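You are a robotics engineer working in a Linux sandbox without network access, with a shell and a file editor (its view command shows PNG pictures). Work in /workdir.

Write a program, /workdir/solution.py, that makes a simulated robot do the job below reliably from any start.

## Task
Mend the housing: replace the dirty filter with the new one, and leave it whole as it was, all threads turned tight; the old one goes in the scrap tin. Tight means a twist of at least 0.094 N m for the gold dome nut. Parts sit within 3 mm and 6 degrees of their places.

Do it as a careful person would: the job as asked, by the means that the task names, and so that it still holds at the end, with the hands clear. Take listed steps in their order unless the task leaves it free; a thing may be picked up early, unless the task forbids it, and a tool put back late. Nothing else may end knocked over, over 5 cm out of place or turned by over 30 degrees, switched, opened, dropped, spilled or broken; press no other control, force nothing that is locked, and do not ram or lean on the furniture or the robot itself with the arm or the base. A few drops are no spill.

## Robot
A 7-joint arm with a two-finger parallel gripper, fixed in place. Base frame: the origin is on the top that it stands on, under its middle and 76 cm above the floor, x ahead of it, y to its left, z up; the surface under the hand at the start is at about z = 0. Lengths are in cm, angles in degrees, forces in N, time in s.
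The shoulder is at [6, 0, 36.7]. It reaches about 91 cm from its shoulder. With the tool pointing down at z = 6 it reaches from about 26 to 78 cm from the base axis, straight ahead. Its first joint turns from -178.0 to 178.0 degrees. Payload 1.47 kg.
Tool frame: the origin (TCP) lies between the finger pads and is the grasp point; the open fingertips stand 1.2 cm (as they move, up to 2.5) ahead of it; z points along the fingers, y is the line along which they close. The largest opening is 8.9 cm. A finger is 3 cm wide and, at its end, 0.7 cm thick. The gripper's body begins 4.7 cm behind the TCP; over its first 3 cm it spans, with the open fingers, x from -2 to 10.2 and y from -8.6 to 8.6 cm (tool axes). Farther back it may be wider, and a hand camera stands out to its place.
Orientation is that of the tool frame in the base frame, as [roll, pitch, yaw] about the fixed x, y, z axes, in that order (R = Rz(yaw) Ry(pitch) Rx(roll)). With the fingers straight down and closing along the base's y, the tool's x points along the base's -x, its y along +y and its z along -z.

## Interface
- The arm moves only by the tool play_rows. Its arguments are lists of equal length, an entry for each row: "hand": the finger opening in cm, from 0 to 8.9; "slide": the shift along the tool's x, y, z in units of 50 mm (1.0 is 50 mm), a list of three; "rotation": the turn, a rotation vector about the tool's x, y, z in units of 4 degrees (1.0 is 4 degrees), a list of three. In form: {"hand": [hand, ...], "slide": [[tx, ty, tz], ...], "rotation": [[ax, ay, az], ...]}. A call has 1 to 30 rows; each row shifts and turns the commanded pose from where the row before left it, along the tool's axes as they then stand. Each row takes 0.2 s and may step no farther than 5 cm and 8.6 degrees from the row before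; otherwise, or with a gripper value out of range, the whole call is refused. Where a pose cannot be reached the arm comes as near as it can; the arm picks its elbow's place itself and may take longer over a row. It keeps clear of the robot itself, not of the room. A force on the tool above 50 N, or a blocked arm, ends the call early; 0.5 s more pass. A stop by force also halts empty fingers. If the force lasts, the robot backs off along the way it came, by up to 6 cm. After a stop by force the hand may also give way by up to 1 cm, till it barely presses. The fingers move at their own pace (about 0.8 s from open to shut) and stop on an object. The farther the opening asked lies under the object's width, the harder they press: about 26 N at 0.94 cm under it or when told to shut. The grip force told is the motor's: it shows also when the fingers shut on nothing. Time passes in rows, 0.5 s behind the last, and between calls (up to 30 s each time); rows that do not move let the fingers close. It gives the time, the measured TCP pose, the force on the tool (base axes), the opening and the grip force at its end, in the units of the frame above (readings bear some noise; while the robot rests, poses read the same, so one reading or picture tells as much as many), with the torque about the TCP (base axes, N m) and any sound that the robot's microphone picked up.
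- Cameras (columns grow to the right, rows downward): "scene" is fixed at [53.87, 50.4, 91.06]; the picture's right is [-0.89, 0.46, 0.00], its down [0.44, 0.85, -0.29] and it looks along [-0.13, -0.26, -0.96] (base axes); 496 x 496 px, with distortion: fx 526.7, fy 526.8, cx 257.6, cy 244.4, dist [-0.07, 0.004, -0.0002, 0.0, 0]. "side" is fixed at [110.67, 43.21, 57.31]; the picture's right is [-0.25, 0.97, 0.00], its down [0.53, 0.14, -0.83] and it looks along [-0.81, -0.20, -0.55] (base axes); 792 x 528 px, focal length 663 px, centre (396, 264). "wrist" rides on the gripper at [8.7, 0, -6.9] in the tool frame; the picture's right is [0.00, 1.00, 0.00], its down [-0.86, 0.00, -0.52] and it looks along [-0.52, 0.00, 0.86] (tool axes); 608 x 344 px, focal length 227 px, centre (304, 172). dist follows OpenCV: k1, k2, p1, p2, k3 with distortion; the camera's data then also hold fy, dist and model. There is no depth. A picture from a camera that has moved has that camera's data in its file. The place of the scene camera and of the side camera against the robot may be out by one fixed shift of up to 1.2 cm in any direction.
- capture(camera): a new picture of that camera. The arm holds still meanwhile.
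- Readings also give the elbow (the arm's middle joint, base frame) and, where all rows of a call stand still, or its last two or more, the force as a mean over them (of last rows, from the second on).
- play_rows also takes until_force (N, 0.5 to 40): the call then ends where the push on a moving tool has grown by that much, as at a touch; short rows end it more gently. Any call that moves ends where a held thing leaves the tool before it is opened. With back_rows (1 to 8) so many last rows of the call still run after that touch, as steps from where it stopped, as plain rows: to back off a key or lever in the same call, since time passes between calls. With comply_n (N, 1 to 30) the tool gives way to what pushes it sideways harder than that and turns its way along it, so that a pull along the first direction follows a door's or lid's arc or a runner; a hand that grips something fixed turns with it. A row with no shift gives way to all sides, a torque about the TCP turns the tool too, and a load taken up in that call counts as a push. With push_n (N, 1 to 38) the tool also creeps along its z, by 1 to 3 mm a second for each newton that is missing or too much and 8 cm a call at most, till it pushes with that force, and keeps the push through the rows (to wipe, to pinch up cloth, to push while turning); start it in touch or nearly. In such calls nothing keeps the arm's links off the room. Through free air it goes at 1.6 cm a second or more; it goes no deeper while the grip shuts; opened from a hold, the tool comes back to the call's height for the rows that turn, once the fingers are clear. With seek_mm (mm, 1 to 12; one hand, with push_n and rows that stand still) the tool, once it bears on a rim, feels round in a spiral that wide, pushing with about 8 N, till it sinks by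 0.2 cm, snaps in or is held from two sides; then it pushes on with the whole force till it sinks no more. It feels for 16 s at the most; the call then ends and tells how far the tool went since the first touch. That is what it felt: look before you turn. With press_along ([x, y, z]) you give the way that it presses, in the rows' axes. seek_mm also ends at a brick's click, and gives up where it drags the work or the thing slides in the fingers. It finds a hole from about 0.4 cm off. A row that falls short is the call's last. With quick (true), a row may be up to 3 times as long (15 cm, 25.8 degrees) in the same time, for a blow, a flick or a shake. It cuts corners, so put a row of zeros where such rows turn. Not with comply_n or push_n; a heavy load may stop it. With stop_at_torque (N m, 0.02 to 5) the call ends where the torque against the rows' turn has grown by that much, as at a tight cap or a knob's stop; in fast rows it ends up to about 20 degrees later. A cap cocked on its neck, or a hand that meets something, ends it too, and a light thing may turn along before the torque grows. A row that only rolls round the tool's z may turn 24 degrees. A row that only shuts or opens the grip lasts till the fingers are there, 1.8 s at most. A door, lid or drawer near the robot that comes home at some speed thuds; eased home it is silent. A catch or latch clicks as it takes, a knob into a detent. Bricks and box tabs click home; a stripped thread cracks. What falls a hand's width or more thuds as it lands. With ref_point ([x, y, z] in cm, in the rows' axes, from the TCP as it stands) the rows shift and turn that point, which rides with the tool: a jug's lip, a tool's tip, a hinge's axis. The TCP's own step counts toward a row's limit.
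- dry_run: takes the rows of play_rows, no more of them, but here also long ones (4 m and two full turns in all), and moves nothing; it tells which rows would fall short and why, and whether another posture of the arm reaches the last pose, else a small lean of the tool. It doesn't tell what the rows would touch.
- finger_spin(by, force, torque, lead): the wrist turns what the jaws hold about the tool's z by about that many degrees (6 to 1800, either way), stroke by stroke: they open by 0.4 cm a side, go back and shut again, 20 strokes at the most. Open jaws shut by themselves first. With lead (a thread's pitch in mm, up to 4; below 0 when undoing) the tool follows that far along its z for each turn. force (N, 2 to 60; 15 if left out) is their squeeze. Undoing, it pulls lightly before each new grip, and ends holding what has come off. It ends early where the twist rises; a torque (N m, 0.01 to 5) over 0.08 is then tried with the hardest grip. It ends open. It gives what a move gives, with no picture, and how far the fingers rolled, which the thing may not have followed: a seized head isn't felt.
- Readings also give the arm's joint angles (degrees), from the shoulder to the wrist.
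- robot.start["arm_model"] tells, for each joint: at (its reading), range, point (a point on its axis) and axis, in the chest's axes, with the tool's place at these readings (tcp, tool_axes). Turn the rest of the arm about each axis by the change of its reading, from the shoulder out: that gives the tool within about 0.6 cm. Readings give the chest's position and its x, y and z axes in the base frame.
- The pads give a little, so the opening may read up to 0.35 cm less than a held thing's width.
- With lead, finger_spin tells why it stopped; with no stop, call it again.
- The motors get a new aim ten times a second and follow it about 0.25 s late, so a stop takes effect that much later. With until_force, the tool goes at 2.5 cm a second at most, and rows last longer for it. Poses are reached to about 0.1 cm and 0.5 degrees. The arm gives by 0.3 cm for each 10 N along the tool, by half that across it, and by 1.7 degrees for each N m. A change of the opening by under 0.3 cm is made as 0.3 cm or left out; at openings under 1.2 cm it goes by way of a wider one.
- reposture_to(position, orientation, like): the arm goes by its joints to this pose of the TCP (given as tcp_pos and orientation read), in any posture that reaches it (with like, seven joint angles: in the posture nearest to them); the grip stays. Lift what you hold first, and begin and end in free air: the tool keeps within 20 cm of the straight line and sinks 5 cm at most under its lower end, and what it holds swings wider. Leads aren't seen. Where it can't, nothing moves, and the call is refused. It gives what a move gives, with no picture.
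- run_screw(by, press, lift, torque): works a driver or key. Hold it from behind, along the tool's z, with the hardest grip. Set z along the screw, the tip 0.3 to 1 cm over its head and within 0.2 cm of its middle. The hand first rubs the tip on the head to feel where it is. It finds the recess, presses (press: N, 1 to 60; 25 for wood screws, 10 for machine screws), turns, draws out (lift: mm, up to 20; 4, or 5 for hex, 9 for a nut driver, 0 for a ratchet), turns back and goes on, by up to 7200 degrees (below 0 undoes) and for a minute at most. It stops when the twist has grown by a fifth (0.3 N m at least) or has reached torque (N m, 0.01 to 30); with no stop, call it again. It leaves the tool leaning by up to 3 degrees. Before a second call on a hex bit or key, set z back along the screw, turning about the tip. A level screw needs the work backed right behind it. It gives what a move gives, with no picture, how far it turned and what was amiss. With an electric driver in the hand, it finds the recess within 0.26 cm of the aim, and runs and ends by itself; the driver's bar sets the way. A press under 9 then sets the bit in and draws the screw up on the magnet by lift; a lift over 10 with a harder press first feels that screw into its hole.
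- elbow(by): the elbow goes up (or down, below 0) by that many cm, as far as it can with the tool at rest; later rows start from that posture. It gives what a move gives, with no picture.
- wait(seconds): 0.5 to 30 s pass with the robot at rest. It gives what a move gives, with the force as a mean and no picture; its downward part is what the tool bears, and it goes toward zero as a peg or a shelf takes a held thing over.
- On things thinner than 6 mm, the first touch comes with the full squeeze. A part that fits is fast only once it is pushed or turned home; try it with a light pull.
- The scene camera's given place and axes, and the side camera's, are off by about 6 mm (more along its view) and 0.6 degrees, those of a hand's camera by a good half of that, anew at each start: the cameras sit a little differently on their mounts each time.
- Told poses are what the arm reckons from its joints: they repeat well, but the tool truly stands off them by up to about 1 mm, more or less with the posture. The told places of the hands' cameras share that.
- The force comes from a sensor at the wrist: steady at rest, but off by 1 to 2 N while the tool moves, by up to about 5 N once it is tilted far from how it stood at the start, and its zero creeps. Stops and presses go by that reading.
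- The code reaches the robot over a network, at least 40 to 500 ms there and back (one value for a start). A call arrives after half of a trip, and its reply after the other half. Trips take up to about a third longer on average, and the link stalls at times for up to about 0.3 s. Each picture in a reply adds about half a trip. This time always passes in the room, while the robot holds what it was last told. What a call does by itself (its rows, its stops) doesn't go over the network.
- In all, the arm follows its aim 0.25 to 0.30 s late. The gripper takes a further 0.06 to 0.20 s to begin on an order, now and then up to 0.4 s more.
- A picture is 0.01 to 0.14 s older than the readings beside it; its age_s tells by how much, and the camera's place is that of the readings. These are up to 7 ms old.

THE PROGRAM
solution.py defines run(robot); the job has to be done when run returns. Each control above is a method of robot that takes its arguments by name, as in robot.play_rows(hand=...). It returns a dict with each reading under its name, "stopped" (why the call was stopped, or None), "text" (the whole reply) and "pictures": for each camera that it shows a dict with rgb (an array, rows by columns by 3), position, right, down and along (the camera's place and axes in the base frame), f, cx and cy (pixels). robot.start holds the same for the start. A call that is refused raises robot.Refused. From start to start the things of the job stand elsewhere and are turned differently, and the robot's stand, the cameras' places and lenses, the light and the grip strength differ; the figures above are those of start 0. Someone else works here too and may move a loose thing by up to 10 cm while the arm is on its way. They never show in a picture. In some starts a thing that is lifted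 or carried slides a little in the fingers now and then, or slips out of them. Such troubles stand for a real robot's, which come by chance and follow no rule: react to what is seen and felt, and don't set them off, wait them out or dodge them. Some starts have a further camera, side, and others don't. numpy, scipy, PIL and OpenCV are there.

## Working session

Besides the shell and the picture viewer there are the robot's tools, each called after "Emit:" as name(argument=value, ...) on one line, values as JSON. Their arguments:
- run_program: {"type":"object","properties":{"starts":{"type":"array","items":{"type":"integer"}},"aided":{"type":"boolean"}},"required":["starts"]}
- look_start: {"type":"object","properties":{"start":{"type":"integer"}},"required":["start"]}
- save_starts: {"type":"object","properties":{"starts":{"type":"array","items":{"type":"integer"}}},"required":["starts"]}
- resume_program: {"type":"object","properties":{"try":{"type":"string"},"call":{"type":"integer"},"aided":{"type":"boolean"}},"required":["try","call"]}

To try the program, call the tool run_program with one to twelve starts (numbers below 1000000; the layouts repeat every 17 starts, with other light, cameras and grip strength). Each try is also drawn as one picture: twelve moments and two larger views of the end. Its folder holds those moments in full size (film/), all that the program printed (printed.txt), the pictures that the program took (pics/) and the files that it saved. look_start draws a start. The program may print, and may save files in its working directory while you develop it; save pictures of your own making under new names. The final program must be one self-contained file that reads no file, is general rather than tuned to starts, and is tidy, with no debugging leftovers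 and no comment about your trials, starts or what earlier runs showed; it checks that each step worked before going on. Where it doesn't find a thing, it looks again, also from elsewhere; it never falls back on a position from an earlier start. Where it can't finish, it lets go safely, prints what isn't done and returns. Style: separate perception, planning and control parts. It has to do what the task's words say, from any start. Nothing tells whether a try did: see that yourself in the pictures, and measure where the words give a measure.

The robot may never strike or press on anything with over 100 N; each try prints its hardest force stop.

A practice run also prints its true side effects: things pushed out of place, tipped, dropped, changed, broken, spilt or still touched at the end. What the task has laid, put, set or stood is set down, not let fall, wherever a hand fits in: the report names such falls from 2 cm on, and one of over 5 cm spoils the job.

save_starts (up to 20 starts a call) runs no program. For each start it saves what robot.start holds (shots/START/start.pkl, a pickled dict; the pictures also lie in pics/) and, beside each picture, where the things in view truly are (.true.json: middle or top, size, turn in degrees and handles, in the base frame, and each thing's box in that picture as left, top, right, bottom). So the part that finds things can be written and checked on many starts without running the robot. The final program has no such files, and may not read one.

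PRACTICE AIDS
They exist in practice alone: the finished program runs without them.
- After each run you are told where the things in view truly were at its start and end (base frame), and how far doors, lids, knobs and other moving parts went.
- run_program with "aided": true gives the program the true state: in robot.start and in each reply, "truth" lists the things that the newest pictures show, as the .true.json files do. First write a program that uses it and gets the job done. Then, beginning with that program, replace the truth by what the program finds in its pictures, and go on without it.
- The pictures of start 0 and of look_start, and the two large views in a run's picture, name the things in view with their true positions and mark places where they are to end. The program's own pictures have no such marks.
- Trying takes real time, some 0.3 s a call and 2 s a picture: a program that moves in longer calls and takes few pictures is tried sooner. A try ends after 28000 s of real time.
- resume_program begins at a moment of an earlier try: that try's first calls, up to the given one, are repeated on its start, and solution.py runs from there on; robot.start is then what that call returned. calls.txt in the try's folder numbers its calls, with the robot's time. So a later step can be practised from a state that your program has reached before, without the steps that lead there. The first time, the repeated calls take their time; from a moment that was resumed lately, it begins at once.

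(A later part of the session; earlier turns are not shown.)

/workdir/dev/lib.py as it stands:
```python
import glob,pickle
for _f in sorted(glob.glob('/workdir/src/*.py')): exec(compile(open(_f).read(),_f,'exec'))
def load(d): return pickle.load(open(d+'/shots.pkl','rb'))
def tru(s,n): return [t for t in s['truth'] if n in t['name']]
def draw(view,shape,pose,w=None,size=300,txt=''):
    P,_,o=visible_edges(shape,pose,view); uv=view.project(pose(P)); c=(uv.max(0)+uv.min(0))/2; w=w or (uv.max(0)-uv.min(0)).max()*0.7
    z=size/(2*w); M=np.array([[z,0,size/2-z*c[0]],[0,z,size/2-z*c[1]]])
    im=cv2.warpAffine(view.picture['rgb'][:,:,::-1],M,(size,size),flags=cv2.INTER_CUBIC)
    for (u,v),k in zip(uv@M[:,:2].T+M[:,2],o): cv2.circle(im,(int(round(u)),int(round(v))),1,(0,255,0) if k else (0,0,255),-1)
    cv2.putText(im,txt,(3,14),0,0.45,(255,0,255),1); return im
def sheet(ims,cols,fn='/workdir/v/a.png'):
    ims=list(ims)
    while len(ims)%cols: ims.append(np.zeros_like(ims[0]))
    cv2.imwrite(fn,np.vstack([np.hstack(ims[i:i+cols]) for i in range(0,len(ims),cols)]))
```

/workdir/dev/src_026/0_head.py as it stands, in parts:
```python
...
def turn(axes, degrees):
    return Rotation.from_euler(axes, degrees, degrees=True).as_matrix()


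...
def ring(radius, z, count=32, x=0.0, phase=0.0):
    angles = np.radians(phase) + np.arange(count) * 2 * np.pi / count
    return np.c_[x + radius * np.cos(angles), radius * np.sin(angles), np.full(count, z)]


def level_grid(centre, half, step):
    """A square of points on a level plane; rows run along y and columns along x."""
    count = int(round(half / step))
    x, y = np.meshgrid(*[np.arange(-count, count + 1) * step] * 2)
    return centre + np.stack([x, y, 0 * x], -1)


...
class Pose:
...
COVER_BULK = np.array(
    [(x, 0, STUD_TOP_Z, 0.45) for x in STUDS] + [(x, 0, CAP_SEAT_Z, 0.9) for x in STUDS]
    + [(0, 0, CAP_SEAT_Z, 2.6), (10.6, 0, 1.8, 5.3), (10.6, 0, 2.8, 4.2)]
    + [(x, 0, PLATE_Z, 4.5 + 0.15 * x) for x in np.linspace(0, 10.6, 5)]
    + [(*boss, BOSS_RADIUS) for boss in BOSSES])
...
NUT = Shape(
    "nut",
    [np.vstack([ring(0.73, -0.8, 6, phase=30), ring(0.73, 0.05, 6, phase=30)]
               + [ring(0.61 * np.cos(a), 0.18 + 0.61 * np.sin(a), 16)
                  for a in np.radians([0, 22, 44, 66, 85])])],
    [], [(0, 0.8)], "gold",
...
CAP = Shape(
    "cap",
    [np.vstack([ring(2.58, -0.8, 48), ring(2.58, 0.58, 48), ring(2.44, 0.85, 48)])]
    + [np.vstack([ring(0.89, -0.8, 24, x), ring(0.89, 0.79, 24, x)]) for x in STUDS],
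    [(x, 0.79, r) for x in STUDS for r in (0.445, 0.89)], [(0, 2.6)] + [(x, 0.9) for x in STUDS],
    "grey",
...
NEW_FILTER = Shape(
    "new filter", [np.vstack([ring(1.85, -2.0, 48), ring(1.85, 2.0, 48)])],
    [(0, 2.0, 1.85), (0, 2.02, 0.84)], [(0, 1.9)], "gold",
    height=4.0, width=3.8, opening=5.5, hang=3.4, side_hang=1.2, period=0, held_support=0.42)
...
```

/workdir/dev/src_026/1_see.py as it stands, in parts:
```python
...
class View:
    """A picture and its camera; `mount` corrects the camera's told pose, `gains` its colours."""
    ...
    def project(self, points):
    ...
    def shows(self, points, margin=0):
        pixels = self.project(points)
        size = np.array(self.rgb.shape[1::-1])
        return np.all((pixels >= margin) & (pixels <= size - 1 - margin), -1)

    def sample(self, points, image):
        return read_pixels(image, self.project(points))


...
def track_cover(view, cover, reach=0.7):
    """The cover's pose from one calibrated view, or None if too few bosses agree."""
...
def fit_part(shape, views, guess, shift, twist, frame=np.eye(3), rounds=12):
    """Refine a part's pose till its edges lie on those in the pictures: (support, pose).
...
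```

```bash
cd /workdir && n=$(grep -n "recover" runs/027_start151/log.txt | sed -n 7p | cut -d: -f1); grep -n "recover" runs/027_start151/log.txt | cut -d' ' -f1 | tr '\n' ' '; echo; sed -n "$((n-4)),$((n+1))p" runs/027_start151/log.txt | cut -c1-330; echo; for d in runs/02[57]_*; do grep -A1 "line_up>update_cover>look" $d/log.txt >/dev/null; grep -A2 "line_up>update_cover>look" $d/log.txt | grep "fit " | awk -v d=${d##*start} '{k=($2=="new")?"new":$2; s=(k=="new")?$5:$4; a[k]=a[k]" "s} END{print d, "new:"a["new"], "cap:"a["cap"], "nut:"a["nut"]}'; done
```

```text
312:252 313:253 314:254 315:255 316:256 317:257 376:299 377:300 378:301 379:302 380:303 385:304 388:307 390:309 
295 play transfer>insert>set_down>move_z>move>follow 529.6 [41.08, 19.07, 10.3] [-180.0, 0.1, -0.5] F [0.4, -0.1, -0.3] T 0.03 w 5.22 g28 J [-7, 17, 32, 143, -23, 24, 46] stopped in row 7: the force on the tool changed by as much as was asked; the commanded pose now lies on the row's line, as far along as the tool got
296 play fit>transfer>insert>feel_in 547.4 [40.39, 18.4, 7.94] [-179.3, -1.2, -0.9] F [9.8, 0.5, 8.4] T 0.07 w 5.22 g28 J [-2, 20, 26, 145, -29, 18, 50] the tool went since the first touch: [-0.72, -0.7, -0.26]
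297 play fit>transfer>insert>let_go>set_fingers 549.8 [40.4, 18.4, 7.95] [-179.3, -1.2, -0.9] F [0.1, 0.7, 0.1] T -0.01 w 6.99 g0 J [-2, 20, 26, 145, -29, 18, 50] 
298 play fit>transfer>insert>let_go>move>follow 551.3 [39.46, 18.2, 10.33] [-179.8, 0.2, -0.8] F [0.2, 0.6, 0.2] T 0.0 w 7.03 g0 J [-8, 14, 33, 147, -20, 22, 44] 
299 play fit>transfer>recover>set_fingers 552.5 [39.48, 18.22, 10.33] [-179.8, 0.2, -0.8] F [0.0, 0.6, 0.3] T 0.0 w 7.03 g0 J [-7, 14, 33, 147, -20, 22, 44] 
300 play fit>transfer>recover>rise>move>follow 554.0 [39.41, 18.18, 13.71] [-179.8, 0.2, -0.8] F [0.0, 0.6, 0.1] T 0.0 w 7.03 g0 J [-11, 7, 39, 147, -9, 28, 36] 

114 new: 0.55 cap: 0.41 nut: 0.47 0.4
115 new: cap: nut:
116 new: 0.57 cap: 0.34 nut: 0.46 0.44
117 new: 0.56 cap: 0.42 nut: 0.44 0.45
118 new: 0.5 cap: 0.3 nut: 0.47 0.45
119 new: 0.57 cap: 0.32 nut: 0.45 0.48
120 new: 0.55 cap: 0.37 nut: 0.47 0.42
121 new: 0.57 cap: 0.35 nut: 0.47 0.45
122 new: 0.57 cap: 0.34 nut: 0.5 0.46 0.44
123 new: 0.48 cap: 0.29 nut: 0.5 0.46
129 new: 0.55 cap: 0.4 nut: 0.51 0.45
131 new: 0.54 cap: 0.32 nut: 0.35 0.33
150 new: 0.57 cap: 0.33 nut: 0.35 0.45
151 new: 0.38 0.47 cap: 0.3 0.27 nut: 0.52 0.45
152 new: 0.53 cap: 0.32 nut: 0.48 0.44
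153 new: 0.59 cap: 0.4 nut: 0.48 0.42
154 new: 0.57 cap: 0.36 nut: 0.37 0.43
155 new: 0.55 cap: 0.38 nut: 0.5 0.39 0.46
156 new: 0.58 cap: 0.45 nut: 0.46 0.43
157 new: 0.49 cap: 0.25 nut: 0.45 0.4
158 new: 0.58 cap: 0.34 nut: 0.47 0.47 0.46
159 new: 0.54 cap: nut:
160 new: 0.59 cap: 0.36 nut: 0.51 0.52 0.51 0.48
161 new: 0.54 cap: 0.34 nut: 0.46 0.43
```

```bash
cd /workdir && cat > dev/st.py <<'E'
import re,sys,glob,numpy as np
for d in sorted(sum([glob.glob('/workdir/runs/'+p) for p in sys.argv[1:]],[])):
    L=open(d+'/log.txt').read().split('\n'); out=[]
    for i,l in enumerate(L):
        if 'PIC' in l and 'start_thread>line_up' in l:
            try:
                cov=[float(x) for x in re.findall(r'-?\d+\.?\d*',L[i+1].replace('array',''))]
                fit=[float(x) for x in re.findall(r'-?\d+\.?\d*',L[i+2])]
                tcp=eval(re.search(r'\[[^\]]*\]',L[i-1]).group(0))
                nuts=[eval(m) for m in re.findall(r'nut (\[[^\]]*\])',l)]
                tz=max(n[2] for n in nuts) if nuts else 0
                j=next(k for k in range(i,i+12) if 'set_down>move_z' in L[k]); pre=eval(re.search(r'\[[^\]]*\]',L[j-1]).group(0)); t=eval(re.search(r'\[[^\]]*\]',L[j]).group(0))
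                F=eval(re.search(r'F (\[[^\]]*\])',L[j+1]).group(1))
                k=next(k for k in range(j,j+12) if 'swing_back' in L[k] or 'line_up' in L[k] or 'recover' in L[k])
                hx=fit[3]-tcp[1]; hang=tcp[2]-fit[4]
                out.append(f"hx{hx:+.2f} dz{tz-fit[4]:+.2f} drift{np.hypot(t[0]-pre[0],t[1]-pre[1]):.2f} touch{t[2]-hang-cov[2]-6.18:+.2f} F{np.hypot(*F[:2]):.0f} {'ok' if 'swing_back' in L[k] else 'MISS'}")
            except Exception as e: out.append('?')
    print(d[-12:],' | '.join(out))
E
python3 dev/st.py '025*' '027*'
```

```text
025_start114 hx+0.01 dz+0.01 drift0.01 touch+0.04 F1 ok | hx-0.02 dz+0.10 drift0.09 touch+0.06 F4 ok
025_start115 
025_start116 hx+0.09 dz-0.07 drift0.04 touch+0.06 F2 ok | hx+0.03 dz+0.04 drift0.04 touch+0.02 F3 ok
025_start117 hx+0.02 dz+0.04 drift0.06 touch+0.05 F4 ok | hx+0.14 dz+0.08 drift0.05 touch+0.02 F3 ok
025_start118 hx-0.04 dz-0.02 drift0.01 touch+0.05 F2 ok | hx+0.05 dz+0.12 drift0.07 touch+0.03 F1 ok
025_start119 hx+0.00 dz-0.01 drift0.07 touch+0.00 F2 ok | hx+0.04 dz-0.10 drift0.05 touch+0.03 F3 ok
025_start120 hx-0.02 dz-0.02 drift0.04 touch+0.08 F0 ok | hx+0.03 dz-0.02 drift0.04 touch+0.04 F3 ok
025_start121 hx+0.02 dz+0.02 drift0.06 touch+0.03 F4 ok | hx+0.04 dz+0.02 drift0.07 touch-0.01 F3 ok
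025_start122 hx+0.11 dz-0.02 drift0.07 touch+0.02 F3 ok | hx+0.00 dz+0.06 drift0.09 touch+0.03 F0 MISS | hx+0.01 dz+0.07 drift0.03 touch+0.02 F1 ok
025_start123 hx-0.10 dz+0.01 drift0.07 touch-0.01 F3 ok | hx+0.12 dz-0.04 drift0.03 touch+0.05 F0 ok
025_start129 hx-0.05 dz+0.09 drift0.03 touch+0.03 F1 ok | hx+0.05 dz+0.06 drift0.03 touch+0.01 F1 ok
025_start131 hx+0.17 dz-0.02 drift0.02 touch-0.01 F3 ok | hx-0.03 dz-0.12 drift0.05 touch+0.04 F3 ok
027_start150 hx+0.01 dz-0.01 drift0.08 touch+0.06 F4 ok | hx-0.04 dz-0.02 drift0.06 touch+0.08 F1 ok
027_start151 hx-0.09 dz+0.08 drift0.08 touch+0.01 F2 ok | hx+0.05 dz+0.08 drift0.10 touch+0.02 F4 ok
027_start152 hx+0.04 dz+0.00 drift0.10 touch+0.04 F4 ok | hx+0.05 dz+0.05 drift0.07 touch+0.12 F3 ok
027_start153 hx+0.13 dz+0.09 drift0.09 touch+0.04 F3 ok | hx+0.02 dz-0.02 drift0.01 touch+0.03 F2 ok
027_start154 hx-0.15 dz+0.04 drift0.09 touch+0.01 F1 ok | hx-0.05 dz-0.03 drift0.04 touch+0.03 F3 ok
027_start155 hx+0.09 dz+0.01 drift0.05 touch+0.02 F4 ok | hx+0.10 dz-0.02 drift0.08 touch+0.25 F1 MISS | hx-0.08 dz+0.23 drift0.08 touch-0.03 F1 ok
027_start156 hx+0.03 dz+0.08 drift0.06 touch+0.09 F3 ok | hx+0.02 dz+0.12 drift0.03 touch+0.01 F1 ok
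027_start157 hx+0.09 dz-0.03 drift0.04 touch+0.21 F3 ok | hx+0.12 dz+0.01 drift0.08 touch+0.01 F3 ok
027_start158 hx+0.06 dz+0.03 drift0.05 touch+0.04 F1 MISS | hx+0.00 dz+0.02 drift0.02 touch+0.04 F2 ok | hx+0.08 dz+0.02 drift0.03 touch+0.03 F4 ok
027_start159 
027_start160 hx-0.19 dz+0.26 drift0.10 touch-0.01 F1 MISS | hx-0.09 dz+0.24 drift0.03 touch-0.03 F4 MISS | hx+0.06 dz-0.01 drift0.06 touch-0.14 F3 ok | hx+0.12 dz-0.01 drift0.07 touch+0.05 F3 ok
027_start161 hx+0.08 dz+0.09 drift0.03 touch+0.03 F4 ok | hx+0.08 dz+0.02 drift0.04 touch+0.03 F0 ok
```

```bash
cd /workdir && cat dev/t11.py | head -30; cat > dev/t20.py <<'E'
exec(open('/workdir/dev/lib.py').read())
S=load('/workdir/runs/027_start157')
for i,s in enumerate(S): print(i,s['tag'][-28:],end=' | ')
s=S[15]; ims=[]
for k in (15,21):
    s=S[k]; v=View(s['pictures']['wrist'],s['mount']); cov=track_cover(v,Pose(np.array([41.2,19,2.72])),1.0)
    g=cov(level_grid(np.array([5.,0,0.1]),13,0.03))[100:-100]
    im=np.ascontiguousarray(v.sample(g,v.picture['rgb'])[::-1,:,::-1])
    im=np.clip(im*1.5,0,255).astype(np.uint8)
    for x,y,z,r in COVER_BULK:
        c=(int((x-5+13)/0.03),int(im.shape[0]/2-y/0.03)); cv2.circle(im,c,int(r/0.03),(0,255,0) if z<0.2 else (0,0,255),1)
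    ims.append(im)
sheet(ims,2)
E
python3 dev/t20.py
```

```text
exec(open('dev/lib.py').read())
import sys,re
def setup(d):
    S=load(d)
    if len(S)<8: return None
    m=S[-1]['mount']
    L=open(d+'/log.txt').read(); c=re.search(r'cover \(array\(\[(.*?)\]\), (\S+)\)',L)
    return S,m,Pose(np.array(c[1].split(','),float),turn('z',float(c[2])))
if __name__=='__main__':
  for d in sorted(glob.glob('runs/02[35]_start*')):
    r=setup(d)
    if not r: continue
    S,m,cover=r
    out=[]
    for k in (0,1,4):
        v=View(S[k]['pictures']['wrist'],m)
        g=np.median(v.sample(cover(np.vstack([ring(r,2.7,32,10.6) for r in (1.5,2.5,3.5)]))[None],v.rgb)[0].astype(float),0)
        pts=cover(np.array([[(x,y,BOARD_Z) for x in np.arange(-12,-6,.5) for y in np.arange(-8,10,.5)]]))
        w=np.median(v.sample(pts,v.rgb)[0].astype(float),0)
        out.append(f'dome {g[1]:.0f} {np.log(g[0]/g[1]):+.2f} {np.log(g[2]/g[1]):+.2f} wood {w[1]/g[1]:.2f} {np.log(w[0]/w[1]/g[0]*g[1]):+.2f} {np.log(w[2]/w[1]/g[2]*g[1]):+.2f}')
    print(d[9:],' | '.join(out))
0 urvey>survey>find_cover>look | 1 survey>survey>look | 2 survey>survey>look | 3 survey>survey>look | 4 survey>survey>look | 5 survey>survey>look | 6 survey>survey>look | 7 find>close_look>look_at>look | 8 find>close_look>look_at>look | 9 ve>transfer>check_bench>look | 10 er>unscrew>update_cover>look | 11 ve>transfer>check_bench>look | 12 er>unscrew>update_cover>look | 13 ve>transfer>check_bench>look | 14 nsfer>take>update_cover>look | 15 rd>transfer>check_bench>look | 16 nsfer>take>update_cover>look | 17 discard>transfer>scrap>look | 18 discard>transfer>scrap>look | 19 it>transfer>check_bench>look | 20 fit>transfer>take>look | 21 rt>line_up>update_cover>look | 22 it>transfer>check_bench>look | 23 fit>transfer>take>look | 24 rt>line_up>update_cover>look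 | 25 en>transfer>check_bench>look | 26 fasten>transfer>take>look | 27 ad>line_up>update_cover>look | 28 en>transfer>check_bench>look | 29 fasten>transfer>take>look | 30 ad>line_up>update_cover>look | 31 inspect>check_bench>look | 32 inspect>look_at>look | 
```

View /workdir/v/a.png

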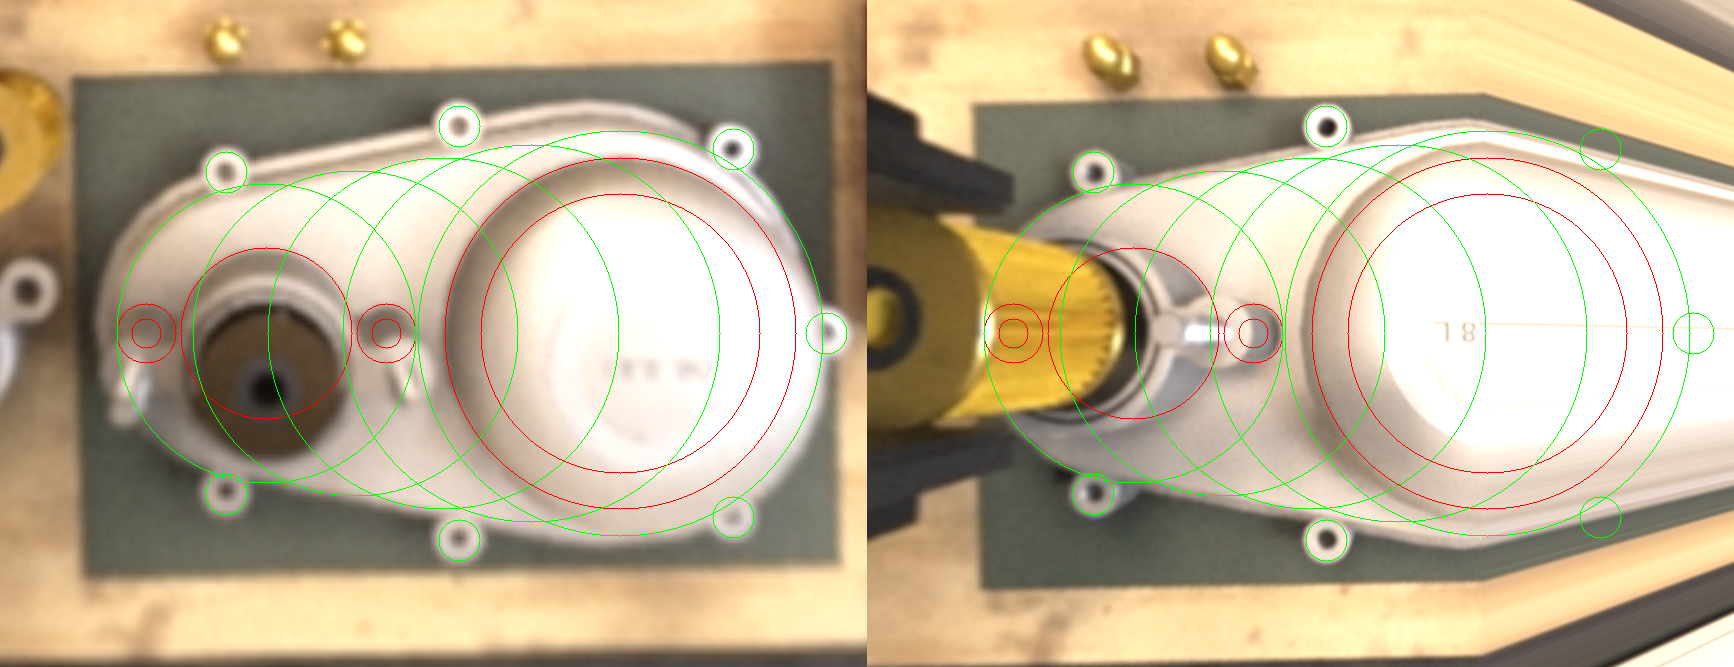

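```bash
cd /workdir && cat dev/t13.py; for r in 138 149 141 120 137 144 147 143 140 115; do echo == $r; grep -n "INJ" runs/026_start$r/log.txt | tr '\n' ' '; echo; grep "PIC" runs/026_start$r/log.txt | grep close_look | awk '{printf "%s ", $3}'; echo; done
```

```text
exec(open('dev/lib.py').read())
ims=[]
for st,nm,near in ((115,'nut',(44.8,20.7)),(140,'nut',(38.1,25.1)),(143,'nut',(35.3,17.5)),(120,'cap',None),(137,'cap',None),(144,'cap',None),(138,'cap',None),(141,'new',None),(147,'new',None)):
    S=load(f'runs/026_start{st}')
    idx=[i for i,s in enumerate(S) if 'close_look' in s['tag']]
    i={138:idx[5],141:idx[-3]}.get(st,idx[-1]) if len(idx)>5 else idx[-1]
    s=S[i]; v=View(s['pictures']['wrist'],s['mount'])
    T=tru(s,nm); t=min(T,key=lambda t:apart(np.array(t['centre']),np.array(near))) if near else T[0]
    c=v.project(np.array(t['centre'],float)); z=2.6; M=np.array([[z,0,200-z*c[0]],[0,z,150-z*c[1]]])
    im=cv2.warpAffine(s['pictures']['wrist']['rgb'][:,:,::-1],M,(400,300),flags=cv2.INTER_CUBIC)
    cv2.putText(im,f"{st} {t['centre']} t{t['tilt']}",(3,14),0,.5,(0,255,0),1); ims.append(im)
sheet(ims,3)
== 138
298:INJ fit new filter 355:INJ fit cap 
7 8 27 28 32 33 37 38 42 43 
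== 149
244:INJ remove nut 292:INJ remove cap 395:INJ fit new filter 
7 8 14 15 19 20 21 22 37 38 55 56 61 62 63 64 69 70 71 72 
== 141
241:INJ remove nut 291:INJ remove cap 407:INJ fit new filter 449:INJ fit cap 
7 8 14 15 19 20 30 31 35 36 
== 120
254:INJ remove cap 
7 8 16 17 21 22 26 27 31 32 36 37 41 42 46 47 51 52 
== 137
229:INJ remove nut 303:INJ discard dirty filter 391:INJ fit new filter 520:INJ fit cap 
7 8 14 15 21 22 30 31 34 35 42 43 48 49 53 54 58 59 63 64 68 69 73 74 78 79 83 84 89 90 
== 144
148:INJ remove nut 413:INJ fit cap 
7 8 12 13 17 18 33 34 38 39 43 44 48 49 53 54 58 59 63 64 68 69 
== 147
280:INJ discard dirty filter 335:INJ fit new filter 
7 8 18 19 23 24 28 29 33 34 38 39 43 44 48 49 53 54 58 59 
== 143
149:INJ remove nut 
7 8 12 13 17 18 22 23 27 28 32 33 37 38 42 43 47 48 
== 140
140:INJ remove nut 
7 8 12 13 17 18 22 23 27 28 32 33 37 38 42 43 47 48 
== 115
232:INJ remove nut 
7 8 14 15 18 19 
```

```bash
cd /workdir && cat > dev/t21.py <<'E'
exec(open('dev/lib.py').read())
ims=[]
for st,nm,ks in ((138,'cap',(32,33,42,43)),(149,'cap',(19,20,55,56)),(141,'new',(30,31)),(141,'cap',(19,20)),(120,'cap',(16,17)),(137,'cap',(48,49))):
    S=load(f'runs/026_start{st}')
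    for i in ks:
        s=S[i]; v=View(s['pictures']['wrist'],s['mount'])
        T=tru(s,nm)
        if not T: ims.append(np.zeros((260,340,3),np.uint8)); continue
        t=T[0]
        c=v.project(np.array(t['centre'],float)); z=2.4; M=np.array([[z,0,170-z*c[0]],[0,z,130-z*c[1]]])
        im=cv2.warpAffine(s['pictures']['wrist']['rgb'][:,:,::-1],M,(340,260),flags=cv2.INTER_CUBIC)
        cv2.putText(im,f"{st}/{i} {t['centre']} t{t['tilt']}",(3,14),0,.5,(0,255,0),1); ims.append(im)
sheet(ims,4)
E
python3 dev/t21.py
```

```text
(no output)
```

View /workdir/v/a.png

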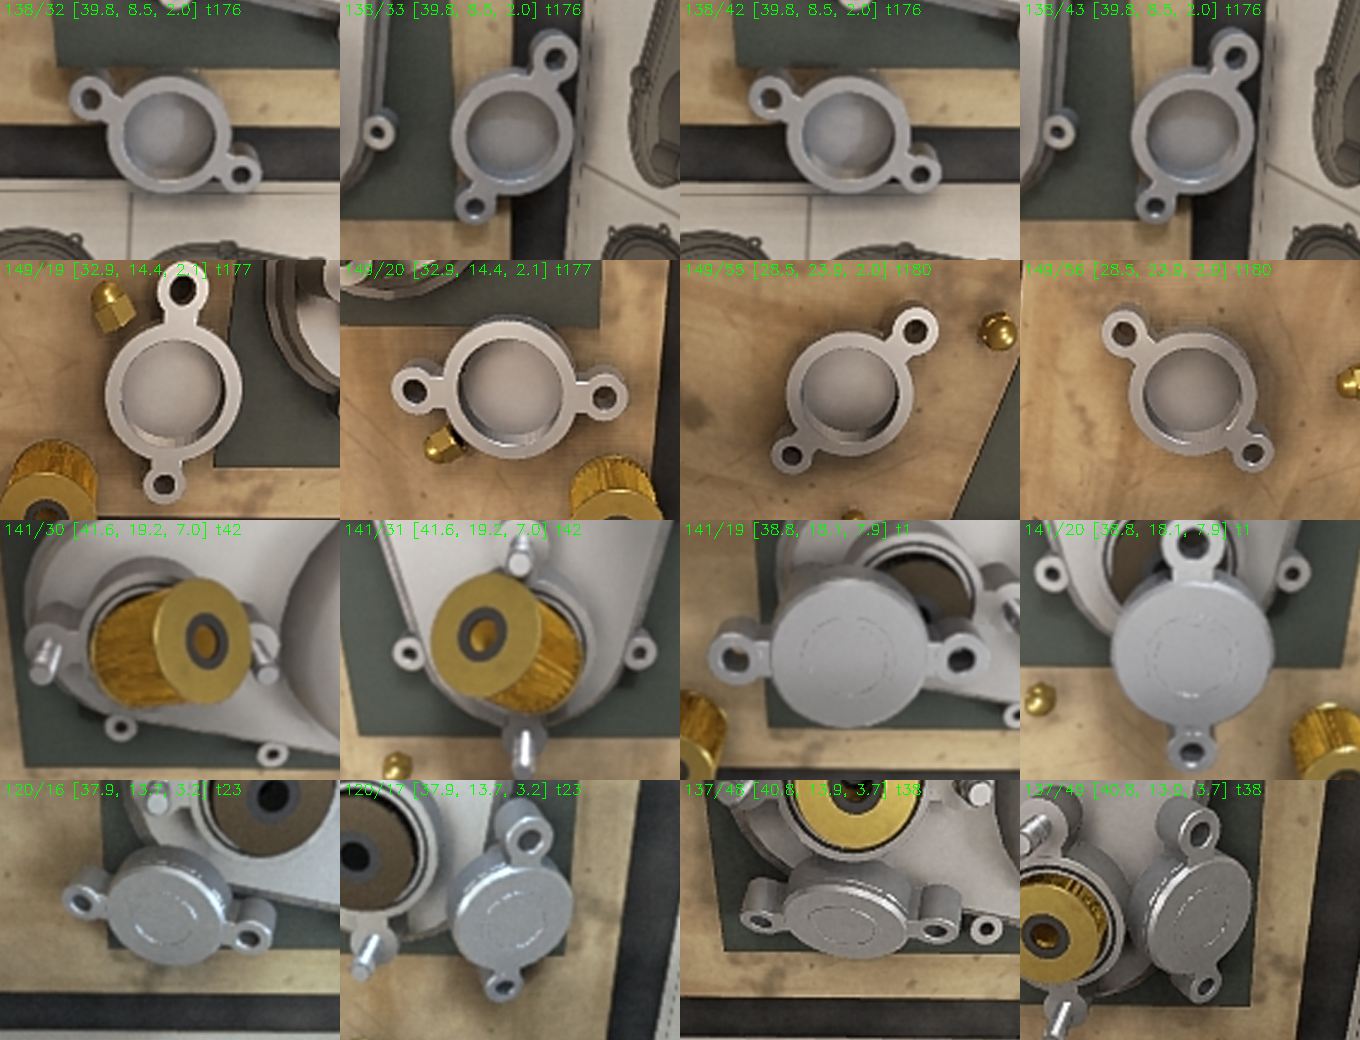

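```bash
cd /workdir && for d in runs/02[3-7]_*; do grep -B1 -A2 "feel_in" $d/log.txt 2>/dev/null | grep -v "^--" | awk -v d=${d##*/} '{ $3=substr($3,length($3)-14); print d, $0}' | sed -E 's/J \[[^]]*\]//; s/stopped in row.*//; s/stops so far[^|]*//' | cut -c1-220; done | head -48
```

```text
023_start101 257 play e_z>move>follow 462.3 [40.61, 19.03, 10.89] [-179.9, 0.2, 0.2] F [1.4, 0.9, 0.1] T 0.0 w 3.79  
023_start101 258 play >insert>feel_in 474.8 [41.32, 18.94, 10.27] [179.9, 0.6, 1.6] F [0.5, 0.3, 1.5] T 0.0 w 3.79  the tool went since the first touch: [0.71, -0.05, -0.54] | 
023_start101 259 play e_z>move>follow 477.1 [41.35, 18.97, 13.47] [179.9, 0.6, 1.6] F [0.1, 0.3, 0.0] T 0.01 w 3.79 
023_start101 260 play up>carry>follow 478.3 [40.74, 18.94, 14.21] [-179.9, 0.0, 0.4] F [-0.3, 0.6, -0.2] T 0.01 w 3.79 
023_start102 297 play e_z>move>follow 504.1 [40.99, 19.31, 10.67] [-180.0, 0.1, -0.1] F [-0.2, 0.0, 1.0] T 0.01 w 5.22  
023_start102 298 play >insert>feel_in 508.4 [40.96, 19.22, 8.18] [-179.9, 0.2, -0.1] F [0.0, 0.1, 0.7] T 0.02 w 5.22  the tool went since the first touch: [-0.04, -0.12, -2.5] | 
023_start102 299 play _go>set_fingers 510.0 [40.96, 19.22, 8.18] [-179.9, 0.2, -0.1] F [0.1, 0.2, 0.3] T 0.01 w 7.03 
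023_start102 300 play _go>move>follow 511.7 [40.97, 19.19, 11.18] [-179.9, 0.2, -0.1] F [0.3, 0.1, 0.0] T 0.0 w 7.03 
023_start107 290 play e_z>move>follow 519.4 [41.4, 19.11, 10.6] [-180.0, 0.0, -0.4] F [-0.2, -0.8, -0.5] T 0.0 w 5.19  
023_start107 291 play >insert>feel_in 538.1 [41.14, 18.9, 7.94] [179.8, -0.2, 0.5] F [-1.2, -2.4, 7.4] T 0.03 w 5.19  the tool went since the first touch: [-0.33, -0.24, -0.22]
023_start107 292 play _go>set_fingers 540.5 [41.13, 18.89, 7.95] [179.9, -0.1, 0.6] F [-0.3, -0.7, 0.2] T 0.01 w 7.0 
023_start107 293 play _go>move>follow 542.0 [41.04, 18.91, 10.72] [179.9, -0.1, 0.5] F [-0.3, -0.6, 0.1] T 0.0 w 7.0 
023_start113 252 play e_z>move>follow 449.9 [41.15, 19.02, 9.0] [-180.0, -0.1, 0.0] F [1.2, -0.1, -0.7] T 0.0 w 3.74  
023_start113 253 play >insert>feel_in 457.4 [41.22, 19.01, 8.39] [-179.6, 0.2, 1.2] F [-0.2, -0.5, 0.3] T 0.01 w 3.74  the tool went since the first touch: [0.02, -0.02, -0.03] | 
023_start113 254 play _go>set_fingers 459.0 [41.23, 19.01, 8.39] [-179.5, 0.2, 1.2] F [0.0, 0.0, -0.2] T 0.01 w 5.42 
023_start113 255 play _go>move>follow 460.6 [41.23, 18.98, 11.36] [-179.5, 0.3, 1.2] F [0.2, 0.1, -0.2] T 0.0 w 5.42 
025_start119 253 play e_z>move>follow 497.5 [41.33, 19.03, 8.85] [179.9, -0.4, 0.4] F [1.2, 0.1, -0.8] T -0.01 w 3.75  
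025_start119 254 play >insert>feel_in 505.1 [41.46, 18.88, 8.35] [-179.8, -0.1, 1.2] F [-0.4, -2.1, 0.3] T 0.0 w 3.75  the tool went since the first touch: [0.03, -0.19, -0.05] | 
025_start119 255 play _go>set_fingers 506.5 [41.49, 19.01, 8.36] [-179.8, -0.1, 1.2] F [0.4, 0.4, -0.2] T 0.01 w 5.43 
025_start119 256 play _go>move>follow 508.2 [41.46, 18.99, 11.42] [-179.8, -0.1, 1.2] F [-0.1, 0.0, 0.0] T -0.02 w 5.43 
025_start120 280 play e_z>move>follow 518.4 [40.87, 18.8, 9.34] [-180.0, 0.3, 1.1] F [0.9, 0.2, -0.4] T -0.02 w 3.77  
025_start120 281 play >insert>feel_in 536.5 [40.85, 18.31, 8.32] [179.5, 1.3, 0.3] F [-8.6, -5.6, 14.2] T -0.02 w 3.72  the tool went since the first touch: [-0.14, -0.54, -0.13]
025_start120 282 play _go>set_fingers 538.3 [40.84, 18.3, 8.31] [179.5, 1.3, 0.3] F [-0.3, -0.1, 0.1] T -0.01 w 5.47 
025_start120 283 play _go>move>follow 539.9 [41.15, 18.54, 10.89] [179.5, 0.8, 1.3] F [-0.2, -0.3, 0.3] T 0.0 w 5.47 
025_start123 262 play e_z>move>follow 430.6 [40.83, 18.86, 9.86] [-179.7, 0.1, 0.9] F [1.4, 0.2, -0.8] T -0.01 w 3.8  
025_start123 263 play >insert>feel_in 448.8 [40.96, 18.6, 8.32] [-179.9, 0.2, 1.5] F [-3.5, 1.7, 8.9] T -0.09 w 3.8  the tool went since the first touch: [0.04, -0.31, -0.15]
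025_start123 264 play _go>set_fingers 450.6 [40.95, 18.59, 8.32] [-179.9, 0.2, 1.5] F [0.2, 0.0, -0.3] T 0.0 w 5.48 
025_start123 265 play _go>move>follow 452.1 [40.93, 18.4, 11.01] [180.0, 0.1, 0.8] F [0.4, -0.2, -0.4] T 0.0 w 5.48 
025_start123 286 play e_z>move>follow 483.7 [40.98, 18.53, 10.5] [-179.8, -0.3, 2.1] F [0.2, 0.2, -0.8] T 0.0 w 5.2  
025_start123 287 play >insert>feel_in 489.1 [40.95, 18.62, 8.14] [179.9, -1.7, 0.3] F [-0.1, -0.6, 0.9] T 0.01 w 5.2  the tool went since the first touch: [-0.03, 0.09, -2.0] | 
025_start123 288 play _go>set_fingers 490.9 [40.95, 18.63, 8.14] [179.9, -1.7, 0.3] F [0.2, 0.2, -0.2] T 0.0 w 7.04 
025_start123 289 play _go>move>follow 492.3 [40.85, 18.66, 11.16] [179.9, -1.8, 0.4] F [0.2, -0.3, -0.4] T 0.0 w 7.04 
025_start129 352 play e_z>move>follow 608.4 [46.19, 3.91, 8.77] [179.9, 0.3, 0.7] F [0.4, 0.8, -1.1] T -0.02 w 5.19  
025_start129 353 play >insert>feel_in 625.9 [45.98, 3.64, 7.91] [179.3, 0.6, 3.3] F [-8.8, -5.4, 11.4] T 0.08 w 5.19  the tool went since the first touch: [-0.27, -0.26, -0.26]
025_start129 354 play _go>set_fingers 628.2 [45.97, 3.65, 7.92] [179.2, 0.7, 3.4] F [-0.5, 0.5, -0.3] T 0.0 w 6.99 
025_start129 355 play _go>move>follow 629.7 [46.35, 4.01, 10.73] [179.5, 0.0, 3.3] F [-0.3, 0.3, -0.1] T 0.0 w 6.99 
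026_start138 375 play e_z>move>follow 673.8 [41.19, 18.96, 10.67] [-180.0, 0.2, 0.4] F [0.2, 0.1, -0.2] T 0.01 w 5.29 g28  
026_start138 376 play >insert>feel_in 676.9 [41.13, 18.94, 9.28] [-179.8, 0.0, -0.1] F [-0.1, -0.1, 0.1] T 0.01 w 5.21 g28  the tool went since the first touch: [-0.08, -0.03, -1.23] | 
026_start138 377 play ise>move>follow 678.8 [41.1, 18.89, 11.61] [-179.8, -0.1, -0.1] F [0.6, 0.7, -0.9] T 0.01 w 5.21 g28 
026_start138 378 play ry>carry>follow 679.7 [41.28, 18.95, 11.64] [-179.8, -0.1, 0.4] F [0.1, 0.3, -0.9] T 0.01 w 5.21 g28 
026_start138 381 play e_z>move>follow 683.1 [41.36, 18.93, 10.54] [-179.8, -0.1, -0.1] F [0.5, 0.2, -0.1] T 0.01 w 5.21 g28  
026_start138 382 play >insert>feel_in 689.1 [41.12, 18.95, 9.18] [179.9, -0.1, 0.4] F [0.0, 0.1, 0.6] T 0.02 w 5.21 g28  the tool went since the first touch: [-0.27, -0.01, -1.34] | 
026_start138 383 play ise>move>follow 691.9 [41.08, 18.96, 11.6] [179.9, -0.2, 0.4] F [0.2, 0.5, -0.5] T 0.01 w 5.21 g28 
026_start138 384 play ry>carry>follow 698.2 [31.18, 18.71, 6.91] [179.8, -0.3, 29.8] F [0.1, -0.3, -1.3] T 0.01 w 5.21 g28 
026_start138 407 play e_z>move>follow 735.8 [41.21, 18.92, 10.69] [179.9, 0.3, 0.1] F [0.1, -0.2, 0.3] T 0.02 w 5.21 g28  
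026_start138 408 play >insert>feel_in 742.0 [40.91, 18.95, 9.39] [-179.9, -0.1, 0.1] F [-0.6, 0.0, 0.5] T 0.02 w 5.21 g28  the tool went since the first touch: [-0.27, 0.01, -1.25] | 
026_start138 409 play ise>move>follow 743.9 [40.92, 18.93, 11.55] [-179.9, -0.1, 0.0] F [0.6, 0.2, -1.2] T 0.01 w 5.21 g28 
026_start138 410 play ry>carry>follow 744.8 [41.14, 18.87, 11.62] [-179.9, -0.1, 0.0] F [0.1, 0.4, -1.4] T 0.01 w 5.21 g27 
```

```bash
cd /workdir && cat > dev/t22.py <<'E'
exec(open('dev/lib.py').read())
from multiprocessing import Pool
import re
def job(d):
    S=load(d); out=[]; L=open(d+'/log.txt').read().split('\n')
    for k,s in enumerate(S):
        if 'line_up' not in s['tag']: continue
        i=next(i for i,l in enumerate(L) if f' PIC {k} ' in l); f=L[i+2]
        if 'fit ' not in f: continue
        shape=NUT if 'fit nut' in f else CAP if 'fit cap' in f else NEW_FILTER
        frm=np.array(re.search(r'from \[(.*)\]',f)[1].split(),float); yaw=float(re.search(r' y (\S+)',f)[1])
        tool=Pose(np.array(s['tcp']['tcp_pos']),turn('xyz',s['tcp']['orientation'])); v=View(s['pictures']['wrist'],s['mount'])
        g=Pose(frm,turn('z',yaw))
        a,p=fit_part(shape,[v],g,(0.2,0,0),(0,0,4*(shape is CAP)),tool.R); b,q=fit_part(shape,[v],g,(0.2,0,0.2),(0,0,4*(shape is CAP)),tool.R,rounds=15)
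        T=min(tru(s,shape.name),key=lambda t:np.linalg.norm(np.array(t['centre'])-frm))
        out.append((shape.name,d[-3:],a,(p.p-frm)@tool.R[:,0],b,(q.p-frm)@tool.R[:,0],q.p[2]-frm[2],T['centre'][2]-frm[2]))
    return out
R=sum(Pool(8).map(job,sorted(glob.glob('runs/02[57]_*'))),[])
for n in ('nut','cap','new filter'):
    A=np.array([r[2:] for r in R if r[0]==n]); print(n,len(A),'mean',A.mean(0).round(2),'sd',A.std(0).round(2),'corr',np.corrcoef(A[:,4],A[:,5])[0,1].round(2))
    for r in R:
        if r[0]==n and (abs(r[-1]-np.median(A[:,5]))>0.15 or abs(r[3])>0.12 or abs(r[-2]-np.median(A[:,4]))>0.15): print('  ',r[1],np.round(r[2:],2))
E
nproc; python3 dev/t22.py
```

```text
2
nut 49 mean [ 0.45  0.02  0.47 -0.16 -0.19  0.03] sd [0.04 0.07 0.04 0.07 0.07 0.07] corr 0.37
   117 [ 0.45  0.15  0.45  0.   -0.14  0.07]
   131 [ 0.35  0.15  0.38 -0.15 -0.29 -0.02]
   131 [ 0.33 -0.07  0.33 -0.09 -0.03 -0.12]
   153 [ 0.49  0.13  0.53 -0.17 -0.31  0.09]
   154 [ 0.38 -0.15  0.42 -0.26 -0.25  0.04]
   155 [ 0.46 -0.18  0.47 -0.28 -0.09  0.23]
   157 [ 0.45  0.16  0.48 -0.08 -0.25 -0.03]
   157 [ 0.4   0.14  0.4   0.06 -0.1   0.01]
   160 [ 0.51 -0.11  0.51 -0.14 -0.04  0.26]
   160 [ 0.52  0.1   0.52 -0.02 -0.12  0.24]
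cap 23 mean [ 0.35  0.    0.38 -0.09 -0.12  0.04] sd [0.05 0.06 0.05 0.06 0.05 0.06] corr 0.68
   118 [ 0.31  0.07  0.33  0.02 -0.06  0.22]
new filter 24 mean [ 0.54  0.04  0.55 -0.04 -0.07  0.03] sd [0.05 0.07 0.05 0.07 0.06 0.06] corr 0.32
   114 [ 0.55  0.14  0.56 -0.11 -0.16  0.08]
   116 [ 0.57  0.14  0.57 -0.01 -0.09 -0.05]
   120 [ 0.55  0.16  0.56 -0.07 -0.16 -0.05]
   123 [ 0.47  0.08  0.52 -0.16 -0.22 -0.07]
   153 [ 0.58 -0.14  0.58 -0.16 -0.02  0.08]
   155 [ 0.55  0.13  0.56 -0.16 -0.19 -0.02]
   158 [ 0.58  0.15  0.58 -0.03 -0.1   0.01]
```

```bash
cd /workdir && cat > dev/t23.py <<'E'
exec(open('dev/lib.py').read())
from multiprocessing import Pool
def job(d):
    S=load(d); out=[]
    for k in range(len(S)-1):
        if not('close_look' in S[k]['tag'] and 'close_look' in S[k+1]['tag'] and 'close_look' not in S[k-1]['tag']): continue
        vs=[View(s['pictures']['wrist'],s['mount']) for s in S[k:k+2]]
        for shape in (CAP,NEW_FILTER):
            T=tru(S[k],shape.name)
            if not T or 20<T[0]['tilt']<160 or T[0]['centre'][2]>4: continue
            c=np.array(T[0]['centre'],float)
            if not all(v.shows(c,50) for v in vs): continue
            a,p=fit_part(shape,vs,Pose(c,turn('z',T[0]['yaw'])),(.3,.3,.2),(0,0,8),rounds=9)
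            if a<0.25: continue
            for v in vs:
                light=v.rgb.mean(2)
                if shape is CAP:
                    r=np.array([v.sample(p(ring(r,0.82,48))[None],light)[0] for r in np.arange(1.6,2.15,0.09)])
                    val=np.median(np.abs(r[2:]-r[:-2]).max(0))/np.median(r)
                else:
                    val=np.median(v.sample(p(ring(0.66,2.02))[None],light))/np.median(v.sample(p(ring(1.35,2.0))[None],light))
                out.append((shape.name,T[0]['tilt']>90,val,d[-3:]))
    return out
R=sum(Pool(8).map(job,sorted(glob.glob('runs/02[567]_*'))),[])
for n in ('cap','new filter'):
    for inv in (False,True):
        A=sorted((round(float(r[2]),3),r[3]) for r in R if r[0]==n and r[1]==inv); print(n,inv,len(A),A[:4],A[-4:])
E
python3 dev/t23.py; python3 - <<'E'
import json,glob,numpy as np
for s in range(17):
    for f in glob.glob(f'/workdir/shots/{s}/pics/*scene.true.json'):
        T=json.load(open(f)); T=T if isinstance(T,list) else T.get('things',T)
        for t in T:
            if t['name']=='new filter': c=t['centre']; print(s,c[:2],round(np.hypot(c[0]-6,c[1]),1),end=' | ')
E
```

```text
cap False 32 [(0.008, '156'), (0.009, '129'), (0.009, '147'), (0.01, '147')] [(0.02, '137'), (0.021, '116'), (0.023, '159'), (0.023, '159')]
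cap True 16 [(0.338, '149'), (0.348, '149'), (0.364, '138'), (0.411, '138')] [(0.525, '149'), (0.527, '149'), (0.553, '149'), (0.605, '149')]
new filter False 128 [(0.394, '115'), (0.408, '115'), (0.427, '141'), (0.442, '143')] [(0.592, '153'), (0.6, '119'), (0.608, '129'), (0.612, '155')]
new filter True 2 [(0.538, '137'), (0.582, '137')] [(0.538, '137'), (0.582, '137')]
0 [28.4, 26.1] 34.4 | 1 [28.2, 21.6] 31.0 | 2 [30.3, 24.8] 34.7 | 3 [24.6, 17.7] 25.7 | 4 [33.0, 25.4] 37.1 | 5 [31.2, 11.2] 27.6 | 6 [24.2, 18.9] 26.2 | 7 [32.4, 10.4] 28.4 | 8 [24.6, 20.3] 27.5 | 9 [27.5, 16.1] 26.9 | 10 [34.6, 9.6] 30.2 | 11 [29.3, 24.4] 33.7 | 12 [35.0, 31.8] 43.0 | 13 [30.3, 12.0] 27.1 | 14 [32.1, 13.4] 29.3 | 15 [29.6, 17.2] 29.2 | 16 [27.9, 22.5] 31.4 | 
```

```bash
cd /workdir && cat > dev/t24.py <<'E'
exec(open('dev/lib.py').read())
ims=[]
for d in ('026_start137','026_start147','026_start138','026_start149'):
    S=load('runs/'+d); last=None; n=0
    for i,s in enumerate(S):
        T=tru(s,'new filter')
        if not T or not any(k in s['tag'] for k in('close_look','take>look')): continue
        t=T[0]
        if t['tilt']<20 and i!=8: continue
        key=(round(t['tilt']/20),s['tag'][-12:],round(s['tcp']['orientation'][2]/30))
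        if key==last or n>=(9 if '137' in d else 3): continue
        last=key; n+=1
        v=View(s['pictures']['wrist'],s['mount']); c=v.project(np.array(t['centre'],float)); z=3.2; M=np.array([[z,0,130-z*c[0]],[0,z,130-z*c[1]]])
        im=cv2.warpAffine(s['pictures']['wrist']['rgb'][:,:,::-1],M,(260,260),flags=cv2.INTER_CUBIC)
        cv2.putText(im,f"{d[-3:]}/{i} t{t['tilt']} y{t['yaw']:.0f}",(3,14),0,.5,(0,255,0),1); ims.append(im)
sheet(ims[:15],5)
E
python3 dev/t24.py
```

```text
(no output)
```

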